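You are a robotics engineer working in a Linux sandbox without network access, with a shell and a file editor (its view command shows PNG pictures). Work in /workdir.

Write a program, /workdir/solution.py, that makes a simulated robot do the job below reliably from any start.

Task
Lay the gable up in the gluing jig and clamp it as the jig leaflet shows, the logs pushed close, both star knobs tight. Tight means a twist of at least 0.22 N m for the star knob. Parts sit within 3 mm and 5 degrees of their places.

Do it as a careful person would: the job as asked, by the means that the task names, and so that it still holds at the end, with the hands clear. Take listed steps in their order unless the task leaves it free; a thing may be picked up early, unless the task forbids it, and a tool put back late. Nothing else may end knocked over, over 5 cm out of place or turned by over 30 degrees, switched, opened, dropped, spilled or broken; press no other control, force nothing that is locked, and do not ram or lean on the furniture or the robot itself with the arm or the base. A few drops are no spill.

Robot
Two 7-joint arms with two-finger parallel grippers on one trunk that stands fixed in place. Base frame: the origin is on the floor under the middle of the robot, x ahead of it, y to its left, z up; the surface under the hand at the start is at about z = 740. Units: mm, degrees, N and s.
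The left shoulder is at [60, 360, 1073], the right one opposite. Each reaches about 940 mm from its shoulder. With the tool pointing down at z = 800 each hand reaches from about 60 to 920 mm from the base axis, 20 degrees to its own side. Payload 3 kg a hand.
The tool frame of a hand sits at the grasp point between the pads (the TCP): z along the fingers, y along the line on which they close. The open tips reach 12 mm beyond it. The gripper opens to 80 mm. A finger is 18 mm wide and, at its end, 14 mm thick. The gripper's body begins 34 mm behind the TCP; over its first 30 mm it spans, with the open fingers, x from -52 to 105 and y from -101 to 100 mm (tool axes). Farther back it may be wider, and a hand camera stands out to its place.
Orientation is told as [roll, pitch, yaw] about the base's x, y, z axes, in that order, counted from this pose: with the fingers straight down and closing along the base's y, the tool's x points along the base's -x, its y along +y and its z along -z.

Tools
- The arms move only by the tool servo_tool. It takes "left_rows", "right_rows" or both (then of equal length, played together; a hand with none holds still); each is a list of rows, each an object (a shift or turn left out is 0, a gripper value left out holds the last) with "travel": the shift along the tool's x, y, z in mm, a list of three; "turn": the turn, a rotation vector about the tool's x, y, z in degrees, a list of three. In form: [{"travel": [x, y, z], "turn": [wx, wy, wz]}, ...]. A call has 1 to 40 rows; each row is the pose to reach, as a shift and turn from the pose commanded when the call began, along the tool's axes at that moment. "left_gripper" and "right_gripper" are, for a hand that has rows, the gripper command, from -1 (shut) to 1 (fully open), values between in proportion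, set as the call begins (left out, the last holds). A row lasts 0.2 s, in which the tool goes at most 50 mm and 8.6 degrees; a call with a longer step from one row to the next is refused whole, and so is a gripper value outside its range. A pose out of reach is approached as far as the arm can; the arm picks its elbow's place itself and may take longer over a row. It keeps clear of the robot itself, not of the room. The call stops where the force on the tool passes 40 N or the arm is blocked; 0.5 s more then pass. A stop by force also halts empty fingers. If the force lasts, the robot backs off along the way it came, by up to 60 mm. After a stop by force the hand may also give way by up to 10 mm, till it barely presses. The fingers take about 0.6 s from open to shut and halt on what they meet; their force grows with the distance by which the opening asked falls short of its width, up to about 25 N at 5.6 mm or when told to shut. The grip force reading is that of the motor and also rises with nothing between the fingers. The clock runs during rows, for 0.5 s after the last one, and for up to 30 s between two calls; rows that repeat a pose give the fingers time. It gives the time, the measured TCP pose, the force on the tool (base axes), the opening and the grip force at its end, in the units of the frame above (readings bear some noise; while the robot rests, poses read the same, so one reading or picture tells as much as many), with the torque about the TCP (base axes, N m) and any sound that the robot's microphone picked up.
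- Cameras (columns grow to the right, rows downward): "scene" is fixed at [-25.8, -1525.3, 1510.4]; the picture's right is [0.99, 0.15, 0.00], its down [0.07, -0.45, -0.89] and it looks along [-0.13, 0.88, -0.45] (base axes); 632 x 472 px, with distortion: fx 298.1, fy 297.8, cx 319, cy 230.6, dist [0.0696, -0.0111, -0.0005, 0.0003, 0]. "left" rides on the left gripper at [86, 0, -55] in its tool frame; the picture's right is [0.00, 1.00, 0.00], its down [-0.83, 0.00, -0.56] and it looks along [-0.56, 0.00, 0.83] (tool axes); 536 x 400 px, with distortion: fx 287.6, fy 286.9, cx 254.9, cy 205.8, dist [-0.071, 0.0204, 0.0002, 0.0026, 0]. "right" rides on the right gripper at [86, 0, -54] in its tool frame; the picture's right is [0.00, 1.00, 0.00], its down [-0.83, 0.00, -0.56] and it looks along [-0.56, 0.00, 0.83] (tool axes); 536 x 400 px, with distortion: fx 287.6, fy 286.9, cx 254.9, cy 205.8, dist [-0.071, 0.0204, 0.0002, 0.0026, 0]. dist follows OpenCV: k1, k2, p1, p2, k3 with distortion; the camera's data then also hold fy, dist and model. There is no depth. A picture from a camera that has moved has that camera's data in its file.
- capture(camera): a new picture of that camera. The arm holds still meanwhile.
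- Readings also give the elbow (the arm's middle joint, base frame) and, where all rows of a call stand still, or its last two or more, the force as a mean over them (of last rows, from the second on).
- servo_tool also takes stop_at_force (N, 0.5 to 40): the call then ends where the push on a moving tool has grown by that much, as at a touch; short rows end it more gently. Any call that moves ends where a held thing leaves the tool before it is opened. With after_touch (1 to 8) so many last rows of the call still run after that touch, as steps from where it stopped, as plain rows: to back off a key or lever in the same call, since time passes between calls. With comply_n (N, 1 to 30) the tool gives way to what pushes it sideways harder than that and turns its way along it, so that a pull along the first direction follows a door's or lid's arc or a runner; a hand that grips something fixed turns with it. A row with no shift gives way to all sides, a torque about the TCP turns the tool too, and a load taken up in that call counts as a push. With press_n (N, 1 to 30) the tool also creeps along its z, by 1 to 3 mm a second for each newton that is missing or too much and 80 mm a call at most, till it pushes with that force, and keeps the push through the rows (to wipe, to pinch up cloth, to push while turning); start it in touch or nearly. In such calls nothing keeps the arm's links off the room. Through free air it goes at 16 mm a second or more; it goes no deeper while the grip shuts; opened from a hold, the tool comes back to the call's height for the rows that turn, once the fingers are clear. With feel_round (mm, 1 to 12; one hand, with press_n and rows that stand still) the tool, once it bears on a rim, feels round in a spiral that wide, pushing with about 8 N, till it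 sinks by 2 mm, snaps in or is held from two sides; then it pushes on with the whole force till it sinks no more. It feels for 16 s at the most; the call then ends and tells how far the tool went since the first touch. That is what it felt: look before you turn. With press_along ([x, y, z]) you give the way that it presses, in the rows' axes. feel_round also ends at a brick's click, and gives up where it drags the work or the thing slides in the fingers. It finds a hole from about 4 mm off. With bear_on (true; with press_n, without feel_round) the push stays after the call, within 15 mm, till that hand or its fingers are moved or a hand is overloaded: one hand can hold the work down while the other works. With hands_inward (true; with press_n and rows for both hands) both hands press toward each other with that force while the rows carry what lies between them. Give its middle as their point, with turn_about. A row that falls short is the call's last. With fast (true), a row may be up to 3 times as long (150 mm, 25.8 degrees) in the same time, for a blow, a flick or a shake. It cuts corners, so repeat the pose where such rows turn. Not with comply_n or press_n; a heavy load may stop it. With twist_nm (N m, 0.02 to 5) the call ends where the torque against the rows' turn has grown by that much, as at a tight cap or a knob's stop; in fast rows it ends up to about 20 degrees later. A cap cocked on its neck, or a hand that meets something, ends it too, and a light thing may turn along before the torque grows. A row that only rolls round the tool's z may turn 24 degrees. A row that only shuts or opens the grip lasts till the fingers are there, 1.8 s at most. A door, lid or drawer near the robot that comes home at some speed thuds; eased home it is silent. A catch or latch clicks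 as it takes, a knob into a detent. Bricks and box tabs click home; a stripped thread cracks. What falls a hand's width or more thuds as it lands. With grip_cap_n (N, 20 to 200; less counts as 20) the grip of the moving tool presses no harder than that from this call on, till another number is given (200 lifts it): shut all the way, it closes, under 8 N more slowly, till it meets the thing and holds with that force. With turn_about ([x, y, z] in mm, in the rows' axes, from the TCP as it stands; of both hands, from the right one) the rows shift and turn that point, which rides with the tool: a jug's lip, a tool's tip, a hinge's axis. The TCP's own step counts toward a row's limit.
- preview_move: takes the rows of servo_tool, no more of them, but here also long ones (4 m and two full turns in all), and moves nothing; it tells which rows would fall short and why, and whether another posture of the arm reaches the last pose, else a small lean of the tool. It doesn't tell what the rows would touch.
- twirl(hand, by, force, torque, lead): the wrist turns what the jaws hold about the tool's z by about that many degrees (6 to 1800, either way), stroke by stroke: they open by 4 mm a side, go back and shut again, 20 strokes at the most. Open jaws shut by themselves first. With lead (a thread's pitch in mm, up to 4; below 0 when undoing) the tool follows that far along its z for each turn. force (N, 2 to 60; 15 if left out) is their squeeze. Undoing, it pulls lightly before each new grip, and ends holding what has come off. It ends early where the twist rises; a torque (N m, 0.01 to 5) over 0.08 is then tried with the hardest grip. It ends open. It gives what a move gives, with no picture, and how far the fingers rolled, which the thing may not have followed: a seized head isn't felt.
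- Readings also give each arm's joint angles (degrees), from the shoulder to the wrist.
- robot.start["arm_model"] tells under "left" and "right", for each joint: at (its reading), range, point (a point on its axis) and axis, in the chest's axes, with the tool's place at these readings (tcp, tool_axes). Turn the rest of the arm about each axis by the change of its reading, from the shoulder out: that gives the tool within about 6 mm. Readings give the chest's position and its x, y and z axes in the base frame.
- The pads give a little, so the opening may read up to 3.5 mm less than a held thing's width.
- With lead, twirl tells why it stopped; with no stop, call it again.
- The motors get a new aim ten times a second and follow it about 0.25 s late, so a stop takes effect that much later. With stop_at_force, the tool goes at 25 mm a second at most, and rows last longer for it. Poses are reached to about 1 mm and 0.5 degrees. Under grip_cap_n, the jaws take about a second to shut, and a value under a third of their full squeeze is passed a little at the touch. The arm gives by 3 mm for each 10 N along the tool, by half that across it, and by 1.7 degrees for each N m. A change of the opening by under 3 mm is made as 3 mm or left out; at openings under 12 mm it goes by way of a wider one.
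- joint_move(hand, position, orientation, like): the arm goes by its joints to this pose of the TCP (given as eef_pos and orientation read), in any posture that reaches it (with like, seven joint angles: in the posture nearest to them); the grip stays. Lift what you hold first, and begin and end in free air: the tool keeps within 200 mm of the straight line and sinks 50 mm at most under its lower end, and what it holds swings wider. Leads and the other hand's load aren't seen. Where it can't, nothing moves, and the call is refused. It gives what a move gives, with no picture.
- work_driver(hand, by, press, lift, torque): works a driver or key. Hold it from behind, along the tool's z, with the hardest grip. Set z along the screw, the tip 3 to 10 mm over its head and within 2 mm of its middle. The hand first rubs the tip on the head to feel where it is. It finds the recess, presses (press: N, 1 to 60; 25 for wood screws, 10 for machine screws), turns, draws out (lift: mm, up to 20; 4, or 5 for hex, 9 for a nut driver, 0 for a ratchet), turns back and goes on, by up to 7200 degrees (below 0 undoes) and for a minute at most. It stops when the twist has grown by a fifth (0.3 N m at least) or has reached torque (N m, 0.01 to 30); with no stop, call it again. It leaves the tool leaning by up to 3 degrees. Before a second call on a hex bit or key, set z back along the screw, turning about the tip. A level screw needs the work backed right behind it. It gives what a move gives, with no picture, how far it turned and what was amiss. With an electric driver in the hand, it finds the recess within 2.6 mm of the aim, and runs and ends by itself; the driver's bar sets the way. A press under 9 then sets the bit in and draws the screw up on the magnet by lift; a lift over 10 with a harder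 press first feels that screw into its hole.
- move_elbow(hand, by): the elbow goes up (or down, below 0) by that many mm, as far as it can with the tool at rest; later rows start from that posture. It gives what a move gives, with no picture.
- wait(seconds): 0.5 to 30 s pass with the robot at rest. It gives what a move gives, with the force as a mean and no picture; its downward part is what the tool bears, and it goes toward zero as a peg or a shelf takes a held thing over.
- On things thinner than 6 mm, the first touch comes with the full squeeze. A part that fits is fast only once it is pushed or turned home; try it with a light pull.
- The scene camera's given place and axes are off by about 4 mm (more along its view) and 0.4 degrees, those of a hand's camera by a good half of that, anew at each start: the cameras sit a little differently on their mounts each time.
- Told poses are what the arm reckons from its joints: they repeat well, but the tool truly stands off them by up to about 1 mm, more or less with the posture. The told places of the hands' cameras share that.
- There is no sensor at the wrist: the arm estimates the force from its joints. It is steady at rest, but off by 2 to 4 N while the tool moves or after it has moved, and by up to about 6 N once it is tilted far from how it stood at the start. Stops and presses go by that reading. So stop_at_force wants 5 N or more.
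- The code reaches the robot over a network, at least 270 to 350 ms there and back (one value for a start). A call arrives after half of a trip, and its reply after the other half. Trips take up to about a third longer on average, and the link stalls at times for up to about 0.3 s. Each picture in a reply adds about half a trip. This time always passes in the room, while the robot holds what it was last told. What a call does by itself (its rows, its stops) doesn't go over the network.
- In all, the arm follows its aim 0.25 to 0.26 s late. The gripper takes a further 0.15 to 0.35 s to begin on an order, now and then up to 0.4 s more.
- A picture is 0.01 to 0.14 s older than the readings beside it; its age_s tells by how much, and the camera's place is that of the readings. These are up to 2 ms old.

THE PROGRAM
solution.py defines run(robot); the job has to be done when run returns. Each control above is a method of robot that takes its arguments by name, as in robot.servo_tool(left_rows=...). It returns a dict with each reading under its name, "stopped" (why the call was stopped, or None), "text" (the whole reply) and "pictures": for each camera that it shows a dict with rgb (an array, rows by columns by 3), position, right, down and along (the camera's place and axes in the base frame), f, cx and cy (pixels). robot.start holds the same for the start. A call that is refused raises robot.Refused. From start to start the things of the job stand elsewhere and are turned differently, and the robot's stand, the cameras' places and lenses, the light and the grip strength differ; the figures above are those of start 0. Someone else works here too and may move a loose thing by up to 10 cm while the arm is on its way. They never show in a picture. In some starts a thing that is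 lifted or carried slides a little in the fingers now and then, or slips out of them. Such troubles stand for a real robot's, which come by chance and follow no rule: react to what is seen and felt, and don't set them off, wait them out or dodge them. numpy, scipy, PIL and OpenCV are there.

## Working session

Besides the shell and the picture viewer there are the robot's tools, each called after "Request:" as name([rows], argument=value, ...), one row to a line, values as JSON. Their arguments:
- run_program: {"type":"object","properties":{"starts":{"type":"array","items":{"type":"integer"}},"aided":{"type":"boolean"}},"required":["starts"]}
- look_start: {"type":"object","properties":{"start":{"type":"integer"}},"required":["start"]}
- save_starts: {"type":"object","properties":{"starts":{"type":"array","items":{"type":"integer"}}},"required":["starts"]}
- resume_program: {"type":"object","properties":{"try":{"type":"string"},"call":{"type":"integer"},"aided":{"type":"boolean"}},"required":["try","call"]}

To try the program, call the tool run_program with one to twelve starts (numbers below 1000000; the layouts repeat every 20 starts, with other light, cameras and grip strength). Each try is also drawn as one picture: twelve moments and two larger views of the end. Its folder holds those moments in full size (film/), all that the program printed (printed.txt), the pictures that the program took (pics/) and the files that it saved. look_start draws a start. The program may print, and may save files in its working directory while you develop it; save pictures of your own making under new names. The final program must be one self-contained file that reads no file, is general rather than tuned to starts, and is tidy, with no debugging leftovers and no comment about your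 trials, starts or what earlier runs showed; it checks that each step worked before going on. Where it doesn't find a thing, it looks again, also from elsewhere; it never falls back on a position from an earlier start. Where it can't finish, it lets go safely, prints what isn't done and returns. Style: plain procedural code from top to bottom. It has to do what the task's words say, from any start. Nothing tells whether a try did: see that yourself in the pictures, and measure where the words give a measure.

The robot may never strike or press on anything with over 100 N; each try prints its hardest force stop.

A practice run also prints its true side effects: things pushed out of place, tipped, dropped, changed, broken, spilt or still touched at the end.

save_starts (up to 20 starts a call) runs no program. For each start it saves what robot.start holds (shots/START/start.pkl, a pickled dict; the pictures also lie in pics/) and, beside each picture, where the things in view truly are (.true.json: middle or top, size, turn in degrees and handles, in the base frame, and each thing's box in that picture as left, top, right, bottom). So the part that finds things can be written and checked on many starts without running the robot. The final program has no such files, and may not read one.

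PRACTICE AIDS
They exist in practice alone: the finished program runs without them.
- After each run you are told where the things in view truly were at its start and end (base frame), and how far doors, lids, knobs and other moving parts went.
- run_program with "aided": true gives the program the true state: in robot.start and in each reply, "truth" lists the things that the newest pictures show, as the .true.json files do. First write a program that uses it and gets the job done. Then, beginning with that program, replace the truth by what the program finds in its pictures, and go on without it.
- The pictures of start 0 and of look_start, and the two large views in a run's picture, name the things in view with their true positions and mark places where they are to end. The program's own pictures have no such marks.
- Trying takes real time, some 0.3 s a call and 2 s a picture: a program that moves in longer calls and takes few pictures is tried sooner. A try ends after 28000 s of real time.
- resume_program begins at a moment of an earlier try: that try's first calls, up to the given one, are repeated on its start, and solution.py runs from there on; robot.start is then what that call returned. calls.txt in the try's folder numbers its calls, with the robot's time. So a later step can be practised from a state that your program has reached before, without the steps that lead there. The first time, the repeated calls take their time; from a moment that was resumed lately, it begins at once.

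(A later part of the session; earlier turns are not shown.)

```bash
cd /workdir; cat src/50_plan.py src/60_move.py
```

```text
# ---------------------------------------------------------------- planning

def shoulder_of(hand):
    return SHOULDER * [1, SIDE[hand], 1]


def stretch(hand, tool):
    """How far the arm has to stretch for a tool pose; its last joint sits 88 mm off the tool's axis."""
    wrist = apply(tool, WRIST_PLACE) - shoulder_of(hand)
    along = wrist @ tool[:3, 2]
    return np.hypot(along, np.linalg.norm(wrist - along * tool[:3, 2]) - 88)


def strain(hand, tool):
    """The aim that gives a tool pose, and how awkward that is for the arm (infinite if out of reach)."""
    x, y, _ = tool[:3, 3] - shoulder_of(hand)
    bearing = np.degrees(np.arctan2(y, x))
    middle = bearing - 45 * SIDE[hand]
    aim = aim_of(tool, middle)
    length = stretch(hand, tool)
    from_other_arm = np.linalg.norm((apply(tool, WRIST_PLACE) - shoulder_of(hand) * [1, -1, 1])[:2])
    if not NEAREST < length < FARTHEST or from_other_arm < 200:
        return aim, np.inf
    near_a_limit = max(length - FARTHEST + 15, NEAREST + 20 - length, 235 - from_other_arm, 0)
    return aim, (0.004 * abs(aim[5] - bearing) + 0.12 * max(abs(aim[5] - middle) - 145, 0) + 0.02 * abs(bearing)
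                 + 0.1 * near_a_limit + 0.03 * tilt_of(tool @ FINGERS_DOWN))


def within_reach(hand, aim):
    """The aim, drawn toward the shoulder as far as needed."""
    aim = np.array(aim, float)
    while stretch(hand, tool_frame(aim)) > FARTHEST - 10:
        aim[:2] += 0.02 * (shoulder_of(hand)[:2] - aim[:2])
    return aim


def eased(hand, aim):
    """The aim, with the hand leant away from the shoulder as far as the elbow needs."""
    axis = np.cross([0, 0, 1], aim[:3] - shoulder_of(hand))
    lean = Rotation.from_rotvec(axis / np.linalg.norm(axis) * 0.5, degrees=True).as_matrix()
    tool = tool_frame(aim)
    while stretch(hand, tool) < NEAREST and tool[2, 2] < -0.5:
        tool[:3, :3] = lean @ tool[:3, :3]
    return aim_of(tool, aim[5])


def camera_aim(hand, place, pitch):
    """The aim that puts the hand's camera at a place, looking forward and down."""
    aim = np.r_[0, 0, 0, 0, pitch, 0.0]
    aim[:3] = place - apply(tool_frame(aim), CAMERA_PLACE)
    return within_reach(hand, aim)


def hand_points(opening):
    """Points on the undersides of the fingers, the gripper's body, its camera and the wrist."""
    def patch(x0, x1, y0, y1, z, step):
        xs, ys = (np.linspace(a, b, int(np.ceil((b - a) / step)) + 1) for a, b in ((x0, x1), (y0, y1)))
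        return [[x, y, z] for x in xs for y in ys]

    inner = opening / 2
    finger = (patch(-9, 9, inner, inner + FINGER_THICKNESS, 12, 3.5) + patch(-9, 9, inner + 15, inner + 15, 2, 6)
              + patch(-10, 10, inner + 17, inner + 17, -6, 5) + patch(-11, 11, inner + 22, inner + 27, -18, 6))
    body = (patch(-21, 21, -103, 103, -31, 7) + patch(-54, -25, -21, 21, -40, 7) + patch(70, 110, -46, 46, -44, 8)
            + patch(-62, 62, -62, 62, -110, 62) + patch(-75, 75, -75, 75, -220, 75))
    return np.vstack([finger, np.array(finger) * [1, -1, 1], body])


def rise_needed(heights, points):
    return max(float(np.max(height_at(heights, points) + 1.0 - points[:, 2])), 0.0)


def intrusion(points):
    """How far points reach into the room behind the jig where the leaflets lean back."""
    beyond = points[:, 0] - 0.72 * (points[:, 2] - job.table_z) - job.bench[0] - LEAFLET_X
    return float(np.max(beyond * ~job.no_leaflet[map_cells(points)[0]], initial=0))


def on_edge(kind, pose):
    return not SHAPES[kind]["round"] and abs(pose[2, 1]) > 0.8


def tipping_way(pose):
    """The level direction in which a log on its edge must fall to turn its short side away from the robot."""
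    return np.sign(pose[2, 1] * pose[0, 2]) * pose[:3, 2] * [1, 1, 0]


def grips(part):
    """Ways to take a part: tool poses, each with the line that the pads are to cover and a cost."""
    shape = SHAPES[part.kind]
    foot, top = shape["span"]
    pose = part.pose @ frame((0, 0, (foot + top) / 2))
    width, half = np.ptp(shape["outline"][:, 1]), (top - foot) / 2
    if on_edge(part.kind, pose):
        pose, width, half = pose @ frame(angles=(-90 * np.sign(pose[2, 1]), 0, 0)), 2 * half, width / 2
    leaning = tilt_of(pose) > 5
    pitches = (0, 12, -12, 24, -24) + tuple(range(-180, 180, 12) if leaning else ())
    for rank, offset in enumerate(GRIP_AT[part.kind]):
        line = apply(pose, np.linspace([offset, 0, -half], [offset, 0, half], 15))
        for spin in range(0, 360, 15 if shape["round"] else 180):
            for pitch in set(pitches):
                for roll in (0,) if shape["round"] else (0, -5, 5, -10, 10, -15, 15):
                    tool = pose @ frame((offset, 0, 0), (roll, pitch, spin)) @ frame((0, 0, 8)) @ FINGERS_DOWN
                    stays_tipped = max(pitch - 28, -50 - pitch, 0)
                    if tool[2, 2] < -0.6:
                        yield tool, line, width, 0.7 * rank + 0.1 * (abs(roll) + min(abs(pitch), 30)) + 0.3 * stays_tipped


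def held_pose(kind, tool, pose):
    """A part's pose in the tool frame once the pads have centred it and squared it up."""
    held = inverse(tool) @ pose
    held[1, 3] = 0.0
    if SHAPES[kind]["round"]:
        across = np.array([0.0, 1.0, 0.0]) - held[1, 2] * held[:3, 2]
    else:
        across = held[:3, 1 + np.argmax(np.abs(held[1, 1:3]))]
    across = across * np.sign(across[1]) / np.linalg.norm(across)
    held[:3, :3] = Rotation.align_vectors([[0, 1, 0]], [across])[0].as_matrix() @ held[:3, :3]
    return held


def plan_placing(hand, kind, held, place, heights):
    """The best aim for holding a part at its place, and its cost (infinite if there is none)."""
    best = None, np.inf
    if kind == "knob" and held[2, 2] > -np.cos(np.radians(5)):
        return best
    points = hand_points(np.ptp(SHAPES[kind]["outline"][:, 1]) + 7)
    for spin in range(0, 360, 15) if SHAPES[kind]["round"] else [0]:
        tool = place @ frame(angles=(0, 0, spin)) @ inverse(held)
        aim, cost = strain(hand, tool)
        cost += 0.6 * intrusion(apply(tool, points))
        if cost < best[1] and tool[2, 2] < -0.75 and rise_needed(heights, apply(tool, points)) < 2 + 5 * (kind == "washer"):
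            best = aim, cost
    return best


def apart(tool, other):
    """How much two poses of the hand differ, at its grasp point, camera or wrist."""
    marks = [np.zeros(3), CAMERA_PLACE, WRIST_PLACE]
    return np.linalg.norm(apply(tool, marks) - apply(other, marks), axis=1).max()


def plan_grasp(part, step, hands=tuple(SIDE)):
    """The best way to take a part, counting how it can then be put in its place; None if there is none."""
    others = all_things(but=part)
    rooms = [(7.0, height_map(others, 4), 0.0), (2.5, height_map(others, 1), 2.5)]
    options = []
    for ideal, line, width, cost in grips(part):
        for gap, heights, cramped in rooms:
            points = apply(ideal, hand_points(width + 2 * gap))
            tool = frame((0, 0, rise_needed(heights, points))) @ ideal
            x, _, z = apply(inverse(tool), line).T
            covered = np.mean((np.abs(x) < 8.5) & (z > -5.5) & (z < 12))
            for hand in hands if covered > 0.05 and intrusion(points) < 6 + 8 * job.drags else ():
                aim, awkward = strain(hand, tool)
                total = cost + cramped + awkward + 25 * max(0.7 - covered, 0) + 0.6 * intrusion(points)
                total += sum(max(6 - apart(tool, failed.tool) / 20, 0) for failed in job.failed_grasps if failed.hand == hand)
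                options.append(SimpleNamespace(hand=hand, aim=aim, tool=tool, width=width, opening=width + 2 * gap,
                                               shallow=covered < 0.35, cost=total))
    best, heights = None, height_map(others, 1)
    for option in sorted(options, key=lambda option: option.cost):
        if option.cost >= (np.inf if best is None else best.cost):
            break
        held = held_pose(part.kind, option.tool, part.pose)
        option.cost += min(plan_placing(option.hand, part.kind, held, set_down_pose(step), heights)[1], 14)
        if best is None or option.cost < best.cost:
            best = option
    return best


def plan_drag(part):
    """For a hemmed-in part: a hand, its aim on the part's top, and the shift that brings it into the open."""
    others = all_things(but=part)
    heights, surroundings = height_map(others, 0), height_map(others, 20)
    points = apply(part.pose, SHAPES[part.kind]["points"])
    foot, top = points[:, 2].min(), points[:, 2].max()

    def hindrance(shift):
        blocked = np.mean([height_at(heights, points + share * shift) > foot + 3 for share in (0.3, 0.6, 1)])
        off_the_table = part.pose[0, 3] + shift[0] < job.bench[0] - 30 and shift[0] < 0
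        crowded = np.mean(height_at(surroundings, points + shift) > foot + 3)
        return 5 * blocked + crowded + off_the_table + intrusion(points + shift + [70, 0, 0]) / 15

    shift = min(np.c_[circle(30.0), np.zeros(24)], key=hindrance)
    options = []
    for hand in SIDE:
        for turn in range(0, 360, 30):
            tool = tool_frame(np.r_[part.pose[:2, 3] + 0.1 * shift[:2], top + 12, 0, 0, yaw_of(part.pose) + turn])
            aim, cost = strain(hand, tool)
            room = apply(tool, hand_points(0))
            options.append((cost + rise_needed(heights, room) + intrusion(room) + (turn % 180 != 90), hand, aim))
    cost, hand, aim = min(options, key=lambda option: option[0])
    if cost == np.inf:
        raise Mishap(f"the {part.kind} is out of reach")
    return hand, aim, shift


def set_down_pose(step):
    """Where a step's part is let go: a log short of its place, to leave room for the finger."""
    kind, place = STEPS[step]
    return job.jig @ frame((-23 * (kind in LOGS), 0, 0)) @ place


def plan_setting_aside(hand, kind, held):
    """The aim that stands a held part as upright as can be on the free table before the jig."""
    heights = height_map(all_things(), 10)
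    shape, options = SHAPES[kind], []
    points = hand_points(np.ptp(shape["outline"][:, 1]) + 20)
    for y in (0, -60, 60, -120, 120):
        for yaw in (0, 90, -90) if shape["round"] else (90, -90):
            for pitch in range(-30, 54, 3):
                tool = tool_frame([0, 0, 0, 0, pitch, yaw])
                pose = tool @ held
                lowest = apply(pose, shape["corners"])[:, 2].min()
                x = -20 * tipping_way(pose)[0] if on_edge(kind, pose) else 0
                shift = frame(job.bench + [x - pose[0, 3], y - pose[1, 3], -lowest])
                drop = max(rise_needed(heights, apply(shift @ tool, points)),
                           rise_needed(heights, apply(shift @ pose, shape["points"])) - 1)
                aim, cost = strain(hand, frame((0, 0, drop)) @ shift @ tool)
                slant = tilt_of(pose) if shape["round"] else np.degrees(np.arcsin(abs(pose[2, 0])))
                options.append((cost + 0.2 * slant + drop + 0.01 * abs(y), aim))
    return min(options, key=lambda option: option[0])[1]
# ---------------------------------------------------------------- moving and looking

def told_aim(hand):
    """The hand's pose as read, with the yaw counted on through the wrist's whole range."""
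    aim = np.r_[job.reply[f"{hand}_eef_pos"], job.reply[f"{hand}_orientation"]].astype(float)
    joints = job.reply[f"{hand}_joint angles"]
    near = (joints[6] - joints[0] - joints[2]) * SIDE[hand]
    aim[5] = near + wrap(aim[5] - near)
    return aim


def opening_of(hand):
    return job.reply[f"{hand}_gripper_width"]


def raised(aim, by):
    return np.asarray(aim, float) + [0, 0, by, 0, 0, 0]


def play(hand, aims, opening=None, **options):
    """Send one call of rows through the aims, and tell whether it was stopped."""
    back = inverse(tool_frame(job.aim[hand]))
    steps = [back @ tool_frame(aim) for aim in aims]
    options[f"{hand}_rows"] = [{"travel": step[:3, 3].tolist(),
                                "turn": Rotation.from_matrix(step[:3, :3]).as_rotvec(degrees=True).tolist()}
                               for step in steps]
    if opening is not None:
        options[f"{hand}_gripper"] = float(np.clip(opening / 40 - 1, -1, 1))
    job.reply = job.robot.servo_tool(**options)
    error = told_aim(hand) - aims[-1]
    ran_freely = not job.reply["stopped"] and "press_n" not in options
    job.aim[hand] = aims[-1] + 0.2 * error if ran_freely and np.abs(error).max() < 2.5 else told_aim(hand)
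    if job.held and opening is None and opening_of(hand) < job.held.width - 5:
        kind, job.held = job.held.kind, None
        raise Mishap(f"the {kind} slipped out of the fingers")
    if ran_freely and np.abs(error).max() > 5:
        raise Shortfall(f"the {hand} arm did not get there")
    return bool(job.reply["stopped"])


def rows_between(start, goal, pace, turn):
    """How many rows a move takes, with so much shift and turn in each."""
    angles = np.abs(goal - start)[3:]
    return max(int(np.ceil(max(np.linalg.norm((goal - start)[:3]) / pace, np.hypot(angles[0] + angles[2], angles[1]) / turn))), 1)


def glide(hand, *goals, opening=None, pace=45.0):
    """Move through free air, easing into and out of each goal."""
    aims, here = [job.aim[hand]], job.aim[hand]
    for goal in goals:
        if np.abs(goal - here).max() > 0.05 or len(aims) == 1:
            shares = np.r_[0.5, np.ones(rows_between(here, goal, pace, 7.5) - 1), 0.5]
            for share in np.cumsum(shares) / shares.sum():
                aim = eased(hand, here + (goal - here) * share)
                aims += list(np.linspace(aims[-1], aim, rows_between(aims[-1], aim, 48, 8) + 1)[1:])
        here = goal
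    for first in range(1, len(aims), 40):
        if play(hand, aims[first:first + 40], opening if first == 1 else None):
            raise Mishap(f"the {hand} hand was stopped on its way: {job.reply['stopped'][:90]}")


def creep(hand, *goals, pace=2.0):
    """Move slowly through the goals till something is touched, and tell whether it was."""
    aims, here = [], job.aim[hand]
    for goal in goals:
        aims += list(np.linspace(here, goal, rows_between(here, goal, pace, 2) + 1)[1:])
        here = goal
    return any(play(hand, aims[first:first + 40], stop_at_force=TOUCH_FORCE) for first in range(0, len(aims), 40))


def set_jaws(hand, opening):
    play(hand, [job.aim[hand]], opening)


def travel(hand, goal, opening=None):
    """Rise clear of everything, cross over, turning well away from the leaflets, and come down."""
    level = TRAVEL_Z
    for aim in (job.aim[hand], goal) if job.held else ():
        corners = apply(tool_frame(aim) @ job.held.pose, SHAPES[job.held.kind]["corners"])
        level = max(level, aim[2] - corners[:, 2].min() + job.table_z + 88)
    ends = [np.r_[aim[:2], max(aim[2], level), aim[3:]] for aim in (job.aim[hand], goal)]
    if abs(ends[0][5] - ends[1][5]) > 15:
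        ends[1:1] = [np.r_[min(aim[0], job.bench[0] + 235 + 0.7 * (aim[2] - TRAVEL_Z)), aim[1:]] for aim in ends]
    glide(hand, *ends, goal, opening=opening)


def parking_aim(hand):
    return np.array([380.0, 760.0 * SIDE[hand], 1100.0, 0, 0, 20.0 * SIDE[hand]])


def park(hand):
    travel(hand, parking_aim(hand), 80)


def unwind(hand):
    """Lift the hand high, and bring an arm that has run into a limit back to its first posture."""
    with suppress(Shortfall):
        glide(hand, within_reach(hand, raised(job.aim[hand], parking_aim(hand)[2] - job.aim[hand][2])))
    if job.aim[hand][2] > TRAVEL_Z + 60:
        job.reply = job.robot.joint_move(hand=hand, position=parking_aim(hand)[:3].tolist(), orientation=parking_aim(hand)[3:].tolist(),
                                         like=list(job.robot.start[f"{hand}_joint angles"]))
        job.aim[hand] = told_aim(hand)


def use(hand):
    """Make room for this hand by parking the other one."""
    if job.hand not in (None, hand):
        park(job.hand)
    job.hand = hand


def look(hand):
    picture = job.robot.capture(camera=hand)["pictures"][hand]
    return make_view(picture, hand, tool_frame(told_aim(hand)), opening_of(hand))


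def look_from(hand, aim):
    with suppress(Shortfall):
        travel(hand, within_reach(hand, aim), 80)
    return look(hand)
```

```bash
cd /workdir; cat src/70_steps.py src/80_run.py
```

```text
# ---------------------------------------------------------------- looking round

def find_jig(hand):
    """Find the jig from high up, trying several viewpoints."""
    for x, y in ((540, 0), (440, -150), (440, 150), (620, -200), (620, 200)):
        view = look_from(hand, [x, y, 1060, 0, 15, 0])
        level = job.table_z + JIG_HEIGHT
        starts = [frame((x, y, level), (0, 0, yaw + turn))
                  for x, y, yaw in spot([top_view(view, level)], "jig", 3) for turn in (0, 180)]
        if starts:
            jig = best_fit([view], "jig", starts, [9, 9, 5, 0.1, 0.1, 4], spans=(9, 9, 6, 6, 4, 4, 2.5, 1.5))
            if jig.score > 0.3:
                job.jig = frame((*jig.pose[:2, 3], level), (0, 0, yaw_of(jig.pose)))
                return
    raise Mishap("the jig was not found")


def calibrate(hand):
    """Find how the hand's camera sits on its mount, from views of the jig with the hand turned."""
    x, y = job.jig[:2, 3]
    aims = [[x, y, job.table_z + 190, 0, 25, 0]] + [[x, y, job.table_z + 130, 0, 0, -turn * SIDE[hand]] for turn in (0, 90, 180)]
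    views = [look_from(hand, aim) for aim in aims]
    job.mount[hand] = np.eye(4)
    pose = fit(views, "jig", job.jig, [3, 3, 1, 0.1, 0.1, 2], spans=(12, 12, 8, 8, 6, 6, 4, 4, 2.5, 2.5, 1.5, 1.5),
               mount_slack=[2, 2, 5, 0.4, 0.4, 0.4])
    if support(views, "jig", pose) < 0.45:
        raise Mishap("the views of the jig do not agree")
    job.jig = pose
    job.jig_level[hand] = pose[2, 3]
    job.jig_tint[hand] = tint(views, "jig", pose, [0.9, 0.9, 0])


def survey(side, kinds, away, shift):
    """Look over a stretch of the table on one side of the jig, and note what lies there."""
    hand = "left" if side > 0 else "right"
    use(hand)
    views = []
    for x, y, pitch in ((0, 0, 20), (150, 0, 10), (150, 170, 10), (0, 170, 20)):
        place = job.bench + [x + shift, side * (away + y + shift), 260]
        views.append(look_from(hand, camera_aim(hand, place, pitch)))
    if away > 150:
        find_board(views, side)
        find_open_table(views)
    find_parts(views, kinds)


def search(kind):
    """The loose parts of a kind. If none is known, look for them: on their board, on the jig, and beyond."""
    side, kin = (1, LOGS[::-1]) if kind in LOGS else (-1, CLAMP_PARTS)
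    every_kind = LOGS[::-1] + CLAMP_PARTS
    for shift in (0, 45):
        for stretch_side, kinds, away in ((side, kin, 240), (side, every_kind, -85),
                                          (-side, every_kind, 240), (side, kin, 450)):
            if not any(part.kind == kind for part in job.loose):
                survey(stretch_side, kinds, away, shift)
    parts = [part for part in job.loose if part.kind == kind]
    if not parts:
        job.doubted = []
        raise Mishap(f"the {kind} was not found")
    return parts


def follow_jig(view, others):
    """Update the jig's pose from one close view, since the jig is loose on the table."""
    start = job.jig.copy()
    start[2, 3] = job.jig_level[view["hand"]]
    jig = best_fit([view], "jig", [start], [4, 4, 0.1, 0.02, 0.02, 3], solids_of(others))
    if jig.score < 0.3:
        job.jig_lost = True
        raise Mishap("the jig is no longer where it was")
    job.jig = jig.pose


# ---------------------------------------------------------------- taking a part

def look_closer(hand, part):
    """A leaning or poorly seen part gets two close views, one from each side."""
    x, y, z = part.pose[:3, 3]
    views = [look_from(hand, camera_aim(hand, [x - 55, y + aside, z + 165], 10)) for aside in (-65, 65)]
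    closer = identify_again(views, part)
    if closer.score < 0.7 * FOUND[part.kind]:
        raise Mishap(f"the {part.kind} is no longer where it was")
    part.pose, part.score, part.views = closer.pose, closer.score, views


def backed_off(grasp, by):
    """The grasp's aim drawn back upward between the pads."""
    closing = grasp.tool[:3, 1]
    return grasp.aim + np.r_[by * (np.array([0, 0, 1]) - closing[2] * closing), 0, 0, 0]


def drag_clear(part):
    """Draw a part that the fingers cannot get round into the open, under the shut fingertips."""
    hand, aim, shift = plan_drag(part)
    job.drags += 1
    use(hand)
    travel(hand, raised(aim, 20), 0)
    creep(hand, raised(aim, -4))
    play(hand, np.linspace(job.aim[hand], job.aim[hand] + np.r_[shift, 0, 0, 0], 13)[1:], press_n=5)
    glide(hand, raised(job.aim[hand], 22), pace=12)


def hover_over(hand, part, step, grasp):
    """Take a last look at a part from just above its grasp, and return the corrected grasp.

    If the part seems gone but was doubted at this place before and found there again, the
    hand's shadow hides it; then the touch and the jaws' width have to tell."""
    travel(hand, backed_off(grasp, 48), grasp.opening + 16)
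    view = look(hand)
    seen = best_fit([view], part.kind, [part.pose], slack_of(part), solids_of(all_things(but=part)))
    if seen.score > 0.6 * FOUND[part.kind]:
        moved = np.linalg.norm(seen.pose[:3, 3] - part.pose[:3, 3]) > 2.5
        part.pose = seen.pose if moved else fit(part.views + [view], part.kind, part.pose, slack_of(part))
        grasp = plan_grasp(part, step, [hand]) or grasp
    elif not times_doubted(part):
        raise Mishap(f"the {part.kind} is no longer where it was")
    if np.abs(backed_off(grasp, 48) - job.aim[hand]).max() > 20:
        travel(hand, backed_off(grasp, 48))
    return grasp


def close_on(hand, part, grasp):
    """Lower the fingers round a part and shut them."""
    glide(hand, backed_off(grasp, 26), opening=grasp.opening, pace=15)
    if creep(hand, backed_off(grasp, -2.5 * grasp.shallow), pace=2.5):
        if job.aim[hand][2] > grasp.aim[2] + 2.5:
            raise Mishap(f"the fingers met something beside the {part.kind}")
        glide(hand, raised(job.aim[hand], 0.4))
    set_jaws(hand, 0)
    if not grasp.width - 4.5 < opening_of(hand) < grasp.width + 3:
        raise Mishap(f"the jaws did not close on the {part.kind}")


def take(step):
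    """Pick up a part for a step and return the hand; job.held then tells how it sits in the fingers."""
    kind = STEPS[step][0]
    parts = search(kind)
    plans = [(grasp, part) for part in parts if (grasp := plan_grasp(part, step))]
    if not plans:
        drag_clear(parts[0])
        raise Mishap(f"the {kind} had to be drawn clear first")
    grasp, part = min(plans, key=lambda plan: plan[0].cost - 5 * plan[1].score)
    hand = grasp.hand
    use(hand)
    try:
        if tilt_of(part.pose) > 2 or part.score < FOUND[kind] + 0.1:
            look_closer(hand, part)
            grasp = plan_grasp(part, step, [hand]) or grasp
        grasp = hover_over(hand, part, step, grasp)
        close_on(hand, part, grasp)
    except Mishap as mishap:
        job.doubted += [] if isinstance(mishap, Shortfall) else [part]
        job.failed_grasps.append(grasp)
        raise
    job.loose = [other for other in job.loose if other is not part]
    job.held = SimpleNamespace(kind=kind, width=opening_of(hand), pose=held_pose(kind, tool_frame(told_aim(hand)), part.pose))
    if kind == "washer" and tilt_of(part.pose) < 5:
        job.pegs.append(SimpleNamespace(kind="peg", pose=part.pose))
    grasp.aim = job.aim[hand]
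    glide(hand, backed_off(grasp, 25), pace=10)
    return hand


def look_at_held(hand):
    """Update the held part's pose in the fingers, where it may have slid, and return the view."""
    view, held = look(hand), job.held
    slack = [5, 0.3, 4, 0.3, 7, 15 if held.kind == "knob" else 0.3]
    for slides in ([(0, 0, 0)], [(x, z, pitch) for x in (-9, 0, 9) for z in (0, 6) for pitch in (-22, 0, 22)]):
        starts = [view["tool"] @ frame((x, 0, z + 8), (0, pitch, 0)) @ frame((0, 0, -8)) @ held.pose for x, z, pitch in slides]
        part = best_fit([view], held.kind, starts, slack, axes=view["tool"], spans=(10, 10, 6, 6, 4, 4, 2.5, 2))
        if part.score > FOUND[held.kind]:
            break
    if part.score > 0.6 * FOUND[held.kind]:
        seen = inverse(view["tool"]) @ part.pose
        # One view tells the distance poorly, and a part slides downward rather than sideways.
        sight, sideways = CAMERA_PLACE / np.linalg.norm(CAMERA_PLACE), np.cross(view["tool"][2, :3], [0, 1, 0])
        nearer = sideways @ (seen - held.pose)[:3, 3] * (sideways @ sight) / ((sideways @ sight) ** 2 + 0.08)
        held.pose = frame(-sight * nearer * (abs(nearer) < 4)) @ seen
    return view


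def let_go(hand, by):
    """Open the jaws a little and rise clear."""
    opening, job.held = opening_of(hand) + by, None
    set_jaws(hand, opening)
    glide(hand, raised(job.aim[hand], 22), pace=12)


def set_aside(hand):
    """Stand the held part on the table, to take it afresh. One that stands on edge is tipped over."""
    kind, held = job.held.kind, job.held.pose
    aim = plan_setting_aside(hand, kind, held)
    travel(hand, raised(aim, 35))
    creep(hand, aim, pace=3)
    pose = tool_frame(told_aim(hand)) @ held
    let_go(hand, 14)
    if on_edge(kind, pose):
        tip_over(hand, kind, pose)
    x, y, z = pose[:3, 3]
    job.loose = []
    find_parts([look_from(hand, camera_aim(hand, [x - 45, y + aside, z + 200], 15)) for aside in (-55, 55)], [kind])


def tip_over(hand, kind, pose):
    """Lay a log or bar that stands on edge flat: a fingertip bears on its top and rolls it round its foot."""
    height, thickness = np.ptp(SHAPES[kind]["outline"][:, 1]), np.ptp(SHAPES[kind]["span"])
    forward, opening, overlap = np.r_[tipping_way(pose), 0, 0, 0], 56, 3.5
    on_top = np.r_[pose[:2, 3], job.table_z + height + 12, 0, 0, job.aim[hand][5]]
    on_top += forward * (thickness / 2 - overlap - opening / 2)
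    glide(hand, raised(on_top, 10), opening=opening, pace=15)
    creep(hand, raised(on_top, -3), pace=1.5)
    arc = [raised(job.aim[hand], height * (np.cos(angle) - 1) + overlap * np.sin(angle) - 1.5)
           + forward * (height * np.sin(angle) + overlap * (1 - np.cos(angle)))
           for angle in np.radians(np.arange(0, 50, 4))]
    play(hand, arc + [arc[-1] + forward * ahead for ahead in (3, 6, 9, 12)])
    glide(hand, raised(job.aim[hand], 25), pace=12)


# ---------------------------------------------------------------- putting it in the jig

def aim_for(hand, step):
    """The aim that holds the part where the step lets go of it, or None if it sits too awkwardly."""
    heights = height_map(all_things(), 1)
    aim, _ = plan_placing(hand, job.held.kind, job.held.pose, set_down_pose(step), heights)
    if aim is not None:
        aim[2] += rise_needed(heights, apply(tool_frame(aim), hand_points(job.held.width + 7))) * (job.held.kind == "washer")
    return aim


def bring_over(hand, step):
    """Carry the part over its place, look at it and the jig, and return the corrected aim."""
    aim = aim_for(hand, step)
    if aim is None:
        return None
    travel(hand, np.r_[aim[:2], TRAVEL_Z, aim[3:]])
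    view = look_at_held(hand)
    follow_jig(view, placed_things() + [SimpleNamespace(kind=job.held.kind, pose=view["tool"] @ job.held.pose)])
    closer = aim_for(hand, step)
    if closer is not None and np.abs(closer - aim).max() > 12:
        travel(hand, np.r_[closer[:2], TRAVEL_Z, closer[3:]])
    return closer


def lay_log(hand, step, aim):
    """Set a log down behind the last one and push it home."""
    glide(hand, np.r_[aim[:2], job.aim[hand][2], aim[3:]], raised(aim, 18), pace=20)
    if creep(hand, aim) and job.aim[hand][2] > aim[2] + 3:
        raise Mishap(f"the {job.held.kind} met something on its way down")
    let_go(hand, 8)
    push_home(hand, step)
    job.placed[step] = STEPS[step][1]


def push_home(hand, step):
    """Push a log and those before it against the fence with the back of the shut fingers."""
    rear = STEPS[step][1][0, 3] - LOG_WIDTH / 2 - FINGER_THICKNESS
    start, goal = (aim_of(job.jig @ frame((x, 0, 16), (0, 0, -90 * SIDE[hand])) @ FINGERS_DOWN, 0) for x in (rear - 31, rear + 1.2))
    glide(hand, np.r_[start[:2], max(job.aim[hand][2], start[2] + 20), start[3:]], opening=0, pace=25)
    glide(hand, raised(start, 18), pace=25)
    if creep(hand, start, pace=4):
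        raise Mishap("the fingers met something behind the logs")
    creep(hand, goal)
    back = goal + 0.2 * (start - goal)
    glide(hand, np.minimum(back, np.r_[job.aim[hand][0] - 4, back[1:]]), raised(back, 30), pace=15)


def thread_on(hand, step, aim):
    """Lower a part over its post; where it catches, feel for the hole. Tell whether it went on."""
    kind = job.held.kind
    foot = STEPS[step][1][2, 3] + SHAPES[kind]["corners"][:, 2].min()
    above_post = (PIN_TOP if kind == "spacer" else STUD_TOP) - foot
    seated = 9.5 if kind in ("spacer", "knob") else 4.5
    glide(hand, np.r_[aim[:2], job.aim[hand][2], aim[3:]], raised(aim, above_post + 6), pace=15)
    goal = raised(aim, 6 if kind == "knob" else 0)
    for radius in (2.5, 2.5, 4):
        creep(hand, np.r_[job.aim[hand][:2], goal[2:]], pace=1.5)
        if told_aim(hand)[2] < aim[2] + seated:
            break
        down = tool_frame(job.aim[hand])[:3, :3].T @ [0, 0, -1]
        play(hand, [job.aim[hand]] * 3, press_n=8, feel_round=radius, press_along=down.tolist())
    view = look_at_held(hand)
    error = inverse(job.jig @ STEPS[step][1]) @ view["tool"] @ job.held.pose
    return np.hypot(*error[:2, 3]) < 3 and error[2, 3] < seated + 3 + 4 * (kind == "washer") and tilt_of(error) < 12


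def tighten(hand, step):
    """Turn the knob under the fingers till the wrist feels the torque."""
    job.held = None
    for _ in range(5):
        job.reply = job.robot.twirl(hand=hand, by=1440, torque=KNOB_TORQUE, lead=KNOB_PITCH)
        job.aim[hand] = told_aim(hand)
        if "torque asked" in (job.reply["stopped"] or ""):
            job.placed[step] = STEPS[step][1]
            break
    glide(hand, raised(job.aim[hand], 30), opening=56, pace=12)
    if step not in job.placed:
        raise Mishap("the knob did not tighten")


def put(hand, step):
    """Put the held part in its place, or aside if it has to be taken afresh."""
    kind = job.held.kind
    for _ in range(3):
        aim = bring_over(hand, step)
        if aim is None:
            break
        if kind in LOGS:
            lay_log(hand, step, aim)
            return
        if thread_on(hand, step, aim):
            if kind == "knob":
                tighten(hand, step)
            else:
                let_go(hand, 9)
                job.placed[step] = STEPS[step][1]
            return
        glide(hand, raised(job.aim[hand], 30), pace=10)
    set_aside(hand)


# ---------------------------------------------------------------- checking

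def inspect(hand):
    """A view of the jig and what is in it."""
    view = look_from(hand, [job.jig[0, 3] - 20, job.jig[1, 3], job.table_z + 160, 0, 10, 0])
    follow_jig(view, placed_things())
    return view


def misplacement(view, step):
    """How a placed part is seen to sit, in the jig's axes: shift, turn and the share of edges seen."""
    kind, place = STEPS[step]
    others = [thing for other, thing in zip(job.placed, placed_things()) if other != step]
    others.append(SimpleNamespace(kind="jig", pose=job.jig))
    if kind == "knob":
        starts = [job.jig @ place @ frame((0, 0, rise), (0, 0, turn)) for rise in (0, 6) for turn in (0, 20, 40)]
        part = best_fit([view], kind, starts, [0.2, 0.2, 4, 0.2, 0.2, 15], solids_of(others))
    else:
        part = best_fit([view], kind, [job.jig @ place], [3, 3, 0.3, 0.2, 0.2, 3], solids_of(others))
    seen = inverse(job.jig) @ part.pose
    return seen[:3, 3] - place[:3, 3], wrap(yaw_of(seen) - yaw_of(place)) * (not SHAPES[kind]["round"]), part.score


def sits_well(view, step):
    kind = STEPS[step][0]
    shift, turn, score = misplacement(view, step)
    if kind == "knob":
        return score > 0.5 * FOUND[kind] and shift[2] < 3
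    return score > 0.7 * FOUND[kind] and np.linalg.norm(shift) < 2.5 and abs(turn) < 3 and (kind not in LOGS or shift[0] > -1.2)


def push_again(hand, step):
    travel(hand, np.r_[job.jig[0, 3] - 100, job.jig[1, 3], TRAVEL_Z, 0, 0, -90 * SIDE[hand]], 0)
    push_home(hand, step)


def tighten_again(hand, step):
    aim, _ = plan_placing(hand, "knob", frame((0, 0, 12)) @ FINGERS_DOWN, job.jig @ STEPS[step][1], height_map([]))
    travel(hand, raised(aim, 30), 50)
    creep(hand, raised(aim, 3))
    del job.placed[step]
    tighten(hand, step)


def check(hand, step):
    """Look whether the step's part sits in its place; a log is pushed again, and a knob turned again."""
    kind, last_log = STEPS[step][0], len(LOGS) - 1
    view = inspect(hand)
    for _ in range(2):
        if sits_well(view, step):
            break
        if kind in LOGS:
            push_again(hand, step)
        elif kind == "knob":
            tighten_again(hand, step)
        view = inspect(hand)
    if not sits_well(view, step) and kind != "knob":
        del job.placed[step]
        raise Mishap(f"the {kind} does not sit in its place")
    if kind in ("spacer", "bar", "washer") and not sits_well(view, last_log):
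        push_again(hand, last_log)
# ---------------------------------------------------------------- the job

def start_job(robot):
    job.robot, job.reply = robot, robot.start
    job.aim = {hand: told_aim(hand) for hand in SIDE}
    job.mount = {hand: np.eye(4) for hand in SIDE}
    job.hand = job.held = job.jig = None
    job.table_z, job.jig_level, job.jig_tint, job.jig_lost = TABLE_Z, {}, {}, False
    job.bench = np.array([400.0, 0.0, TABLE_Z])
    job.boards, job.pegs, job.loose, job.placed = {}, [], [], {}
    job.no_leaflet = np.zeros(len(np.arange(*MAP_Y)), bool)
    job.failed_grasps, job.doubted, job.drags = [], [], 0


def get_bearings():
    """Find the jig and calibrate both cameras on it. The bench is the free table before the jig."""
    job.hand = "left"
    for hand in ("right", "left"):
        use(hand)
        if hand == "right":
            find_jig(hand)
            job.bench[:2] = job.jig[:2, 3] - [150, 0]
        calibrate(hand)
    job.table_z = job.bench[2] = np.mean(list(job.jig_level.values())) - JIG_HEIGHT


def recover(trouble):
    """After a mishap: free the hand, get clear, and forget where the loose parts were."""
    hand = job.hand
    if job.held:
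        with suppress(Shortfall):
            glide(hand, raised(job.aim[hand], 25), pace=10)
    elif job.aim[hand][2] < TRAVEL_Z - 5:
        with suppress(Shortfall):
            let_go(hand, 8)
    if isinstance(trouble, Shortfall):
        unwind(hand)
    if job.held:
        set_aside(hand)
    else:
        job.loose = []
    if job.jig_lost:
        find_jig(hand)
        job.jig_lost = False


def do_next_step():
    if len(job.jig_level) < len(SIDE):
        get_bearings()
    step = len(job.placed)
    hand = take(step)
    put(hand, step)
    if step in job.placed:
        check(hand, step)


def run(robot):
    start_job(robot)
    trouble, done, tries = None, 0, 0
    while done < len(STEPS) and tries < TRIES_PER_STEP:
        try:
            if trouble:
                recover(trouble)
            trouble = None
            do_next_step()
        except (Mishap, robot.Refused) as mishap:
            print(f"Setback: {mishap}")
            trouble = mishap
        done, tries = (done + 1, 0) if len(job.placed) > done else (done, tries + 1)
    with suppress(Mishap, robot.Refused):
        if trouble:
            recover(trouble)
    with suppress(Mishap, robot.Refused):
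        if not job.held:
            park(job.hand)
    missing = [kind for kind, _ in STEPS[len(job.placed):]]
    print("Not done: " + ", ".join(missing) if missing else "The gable is laid up and clamped.")
```

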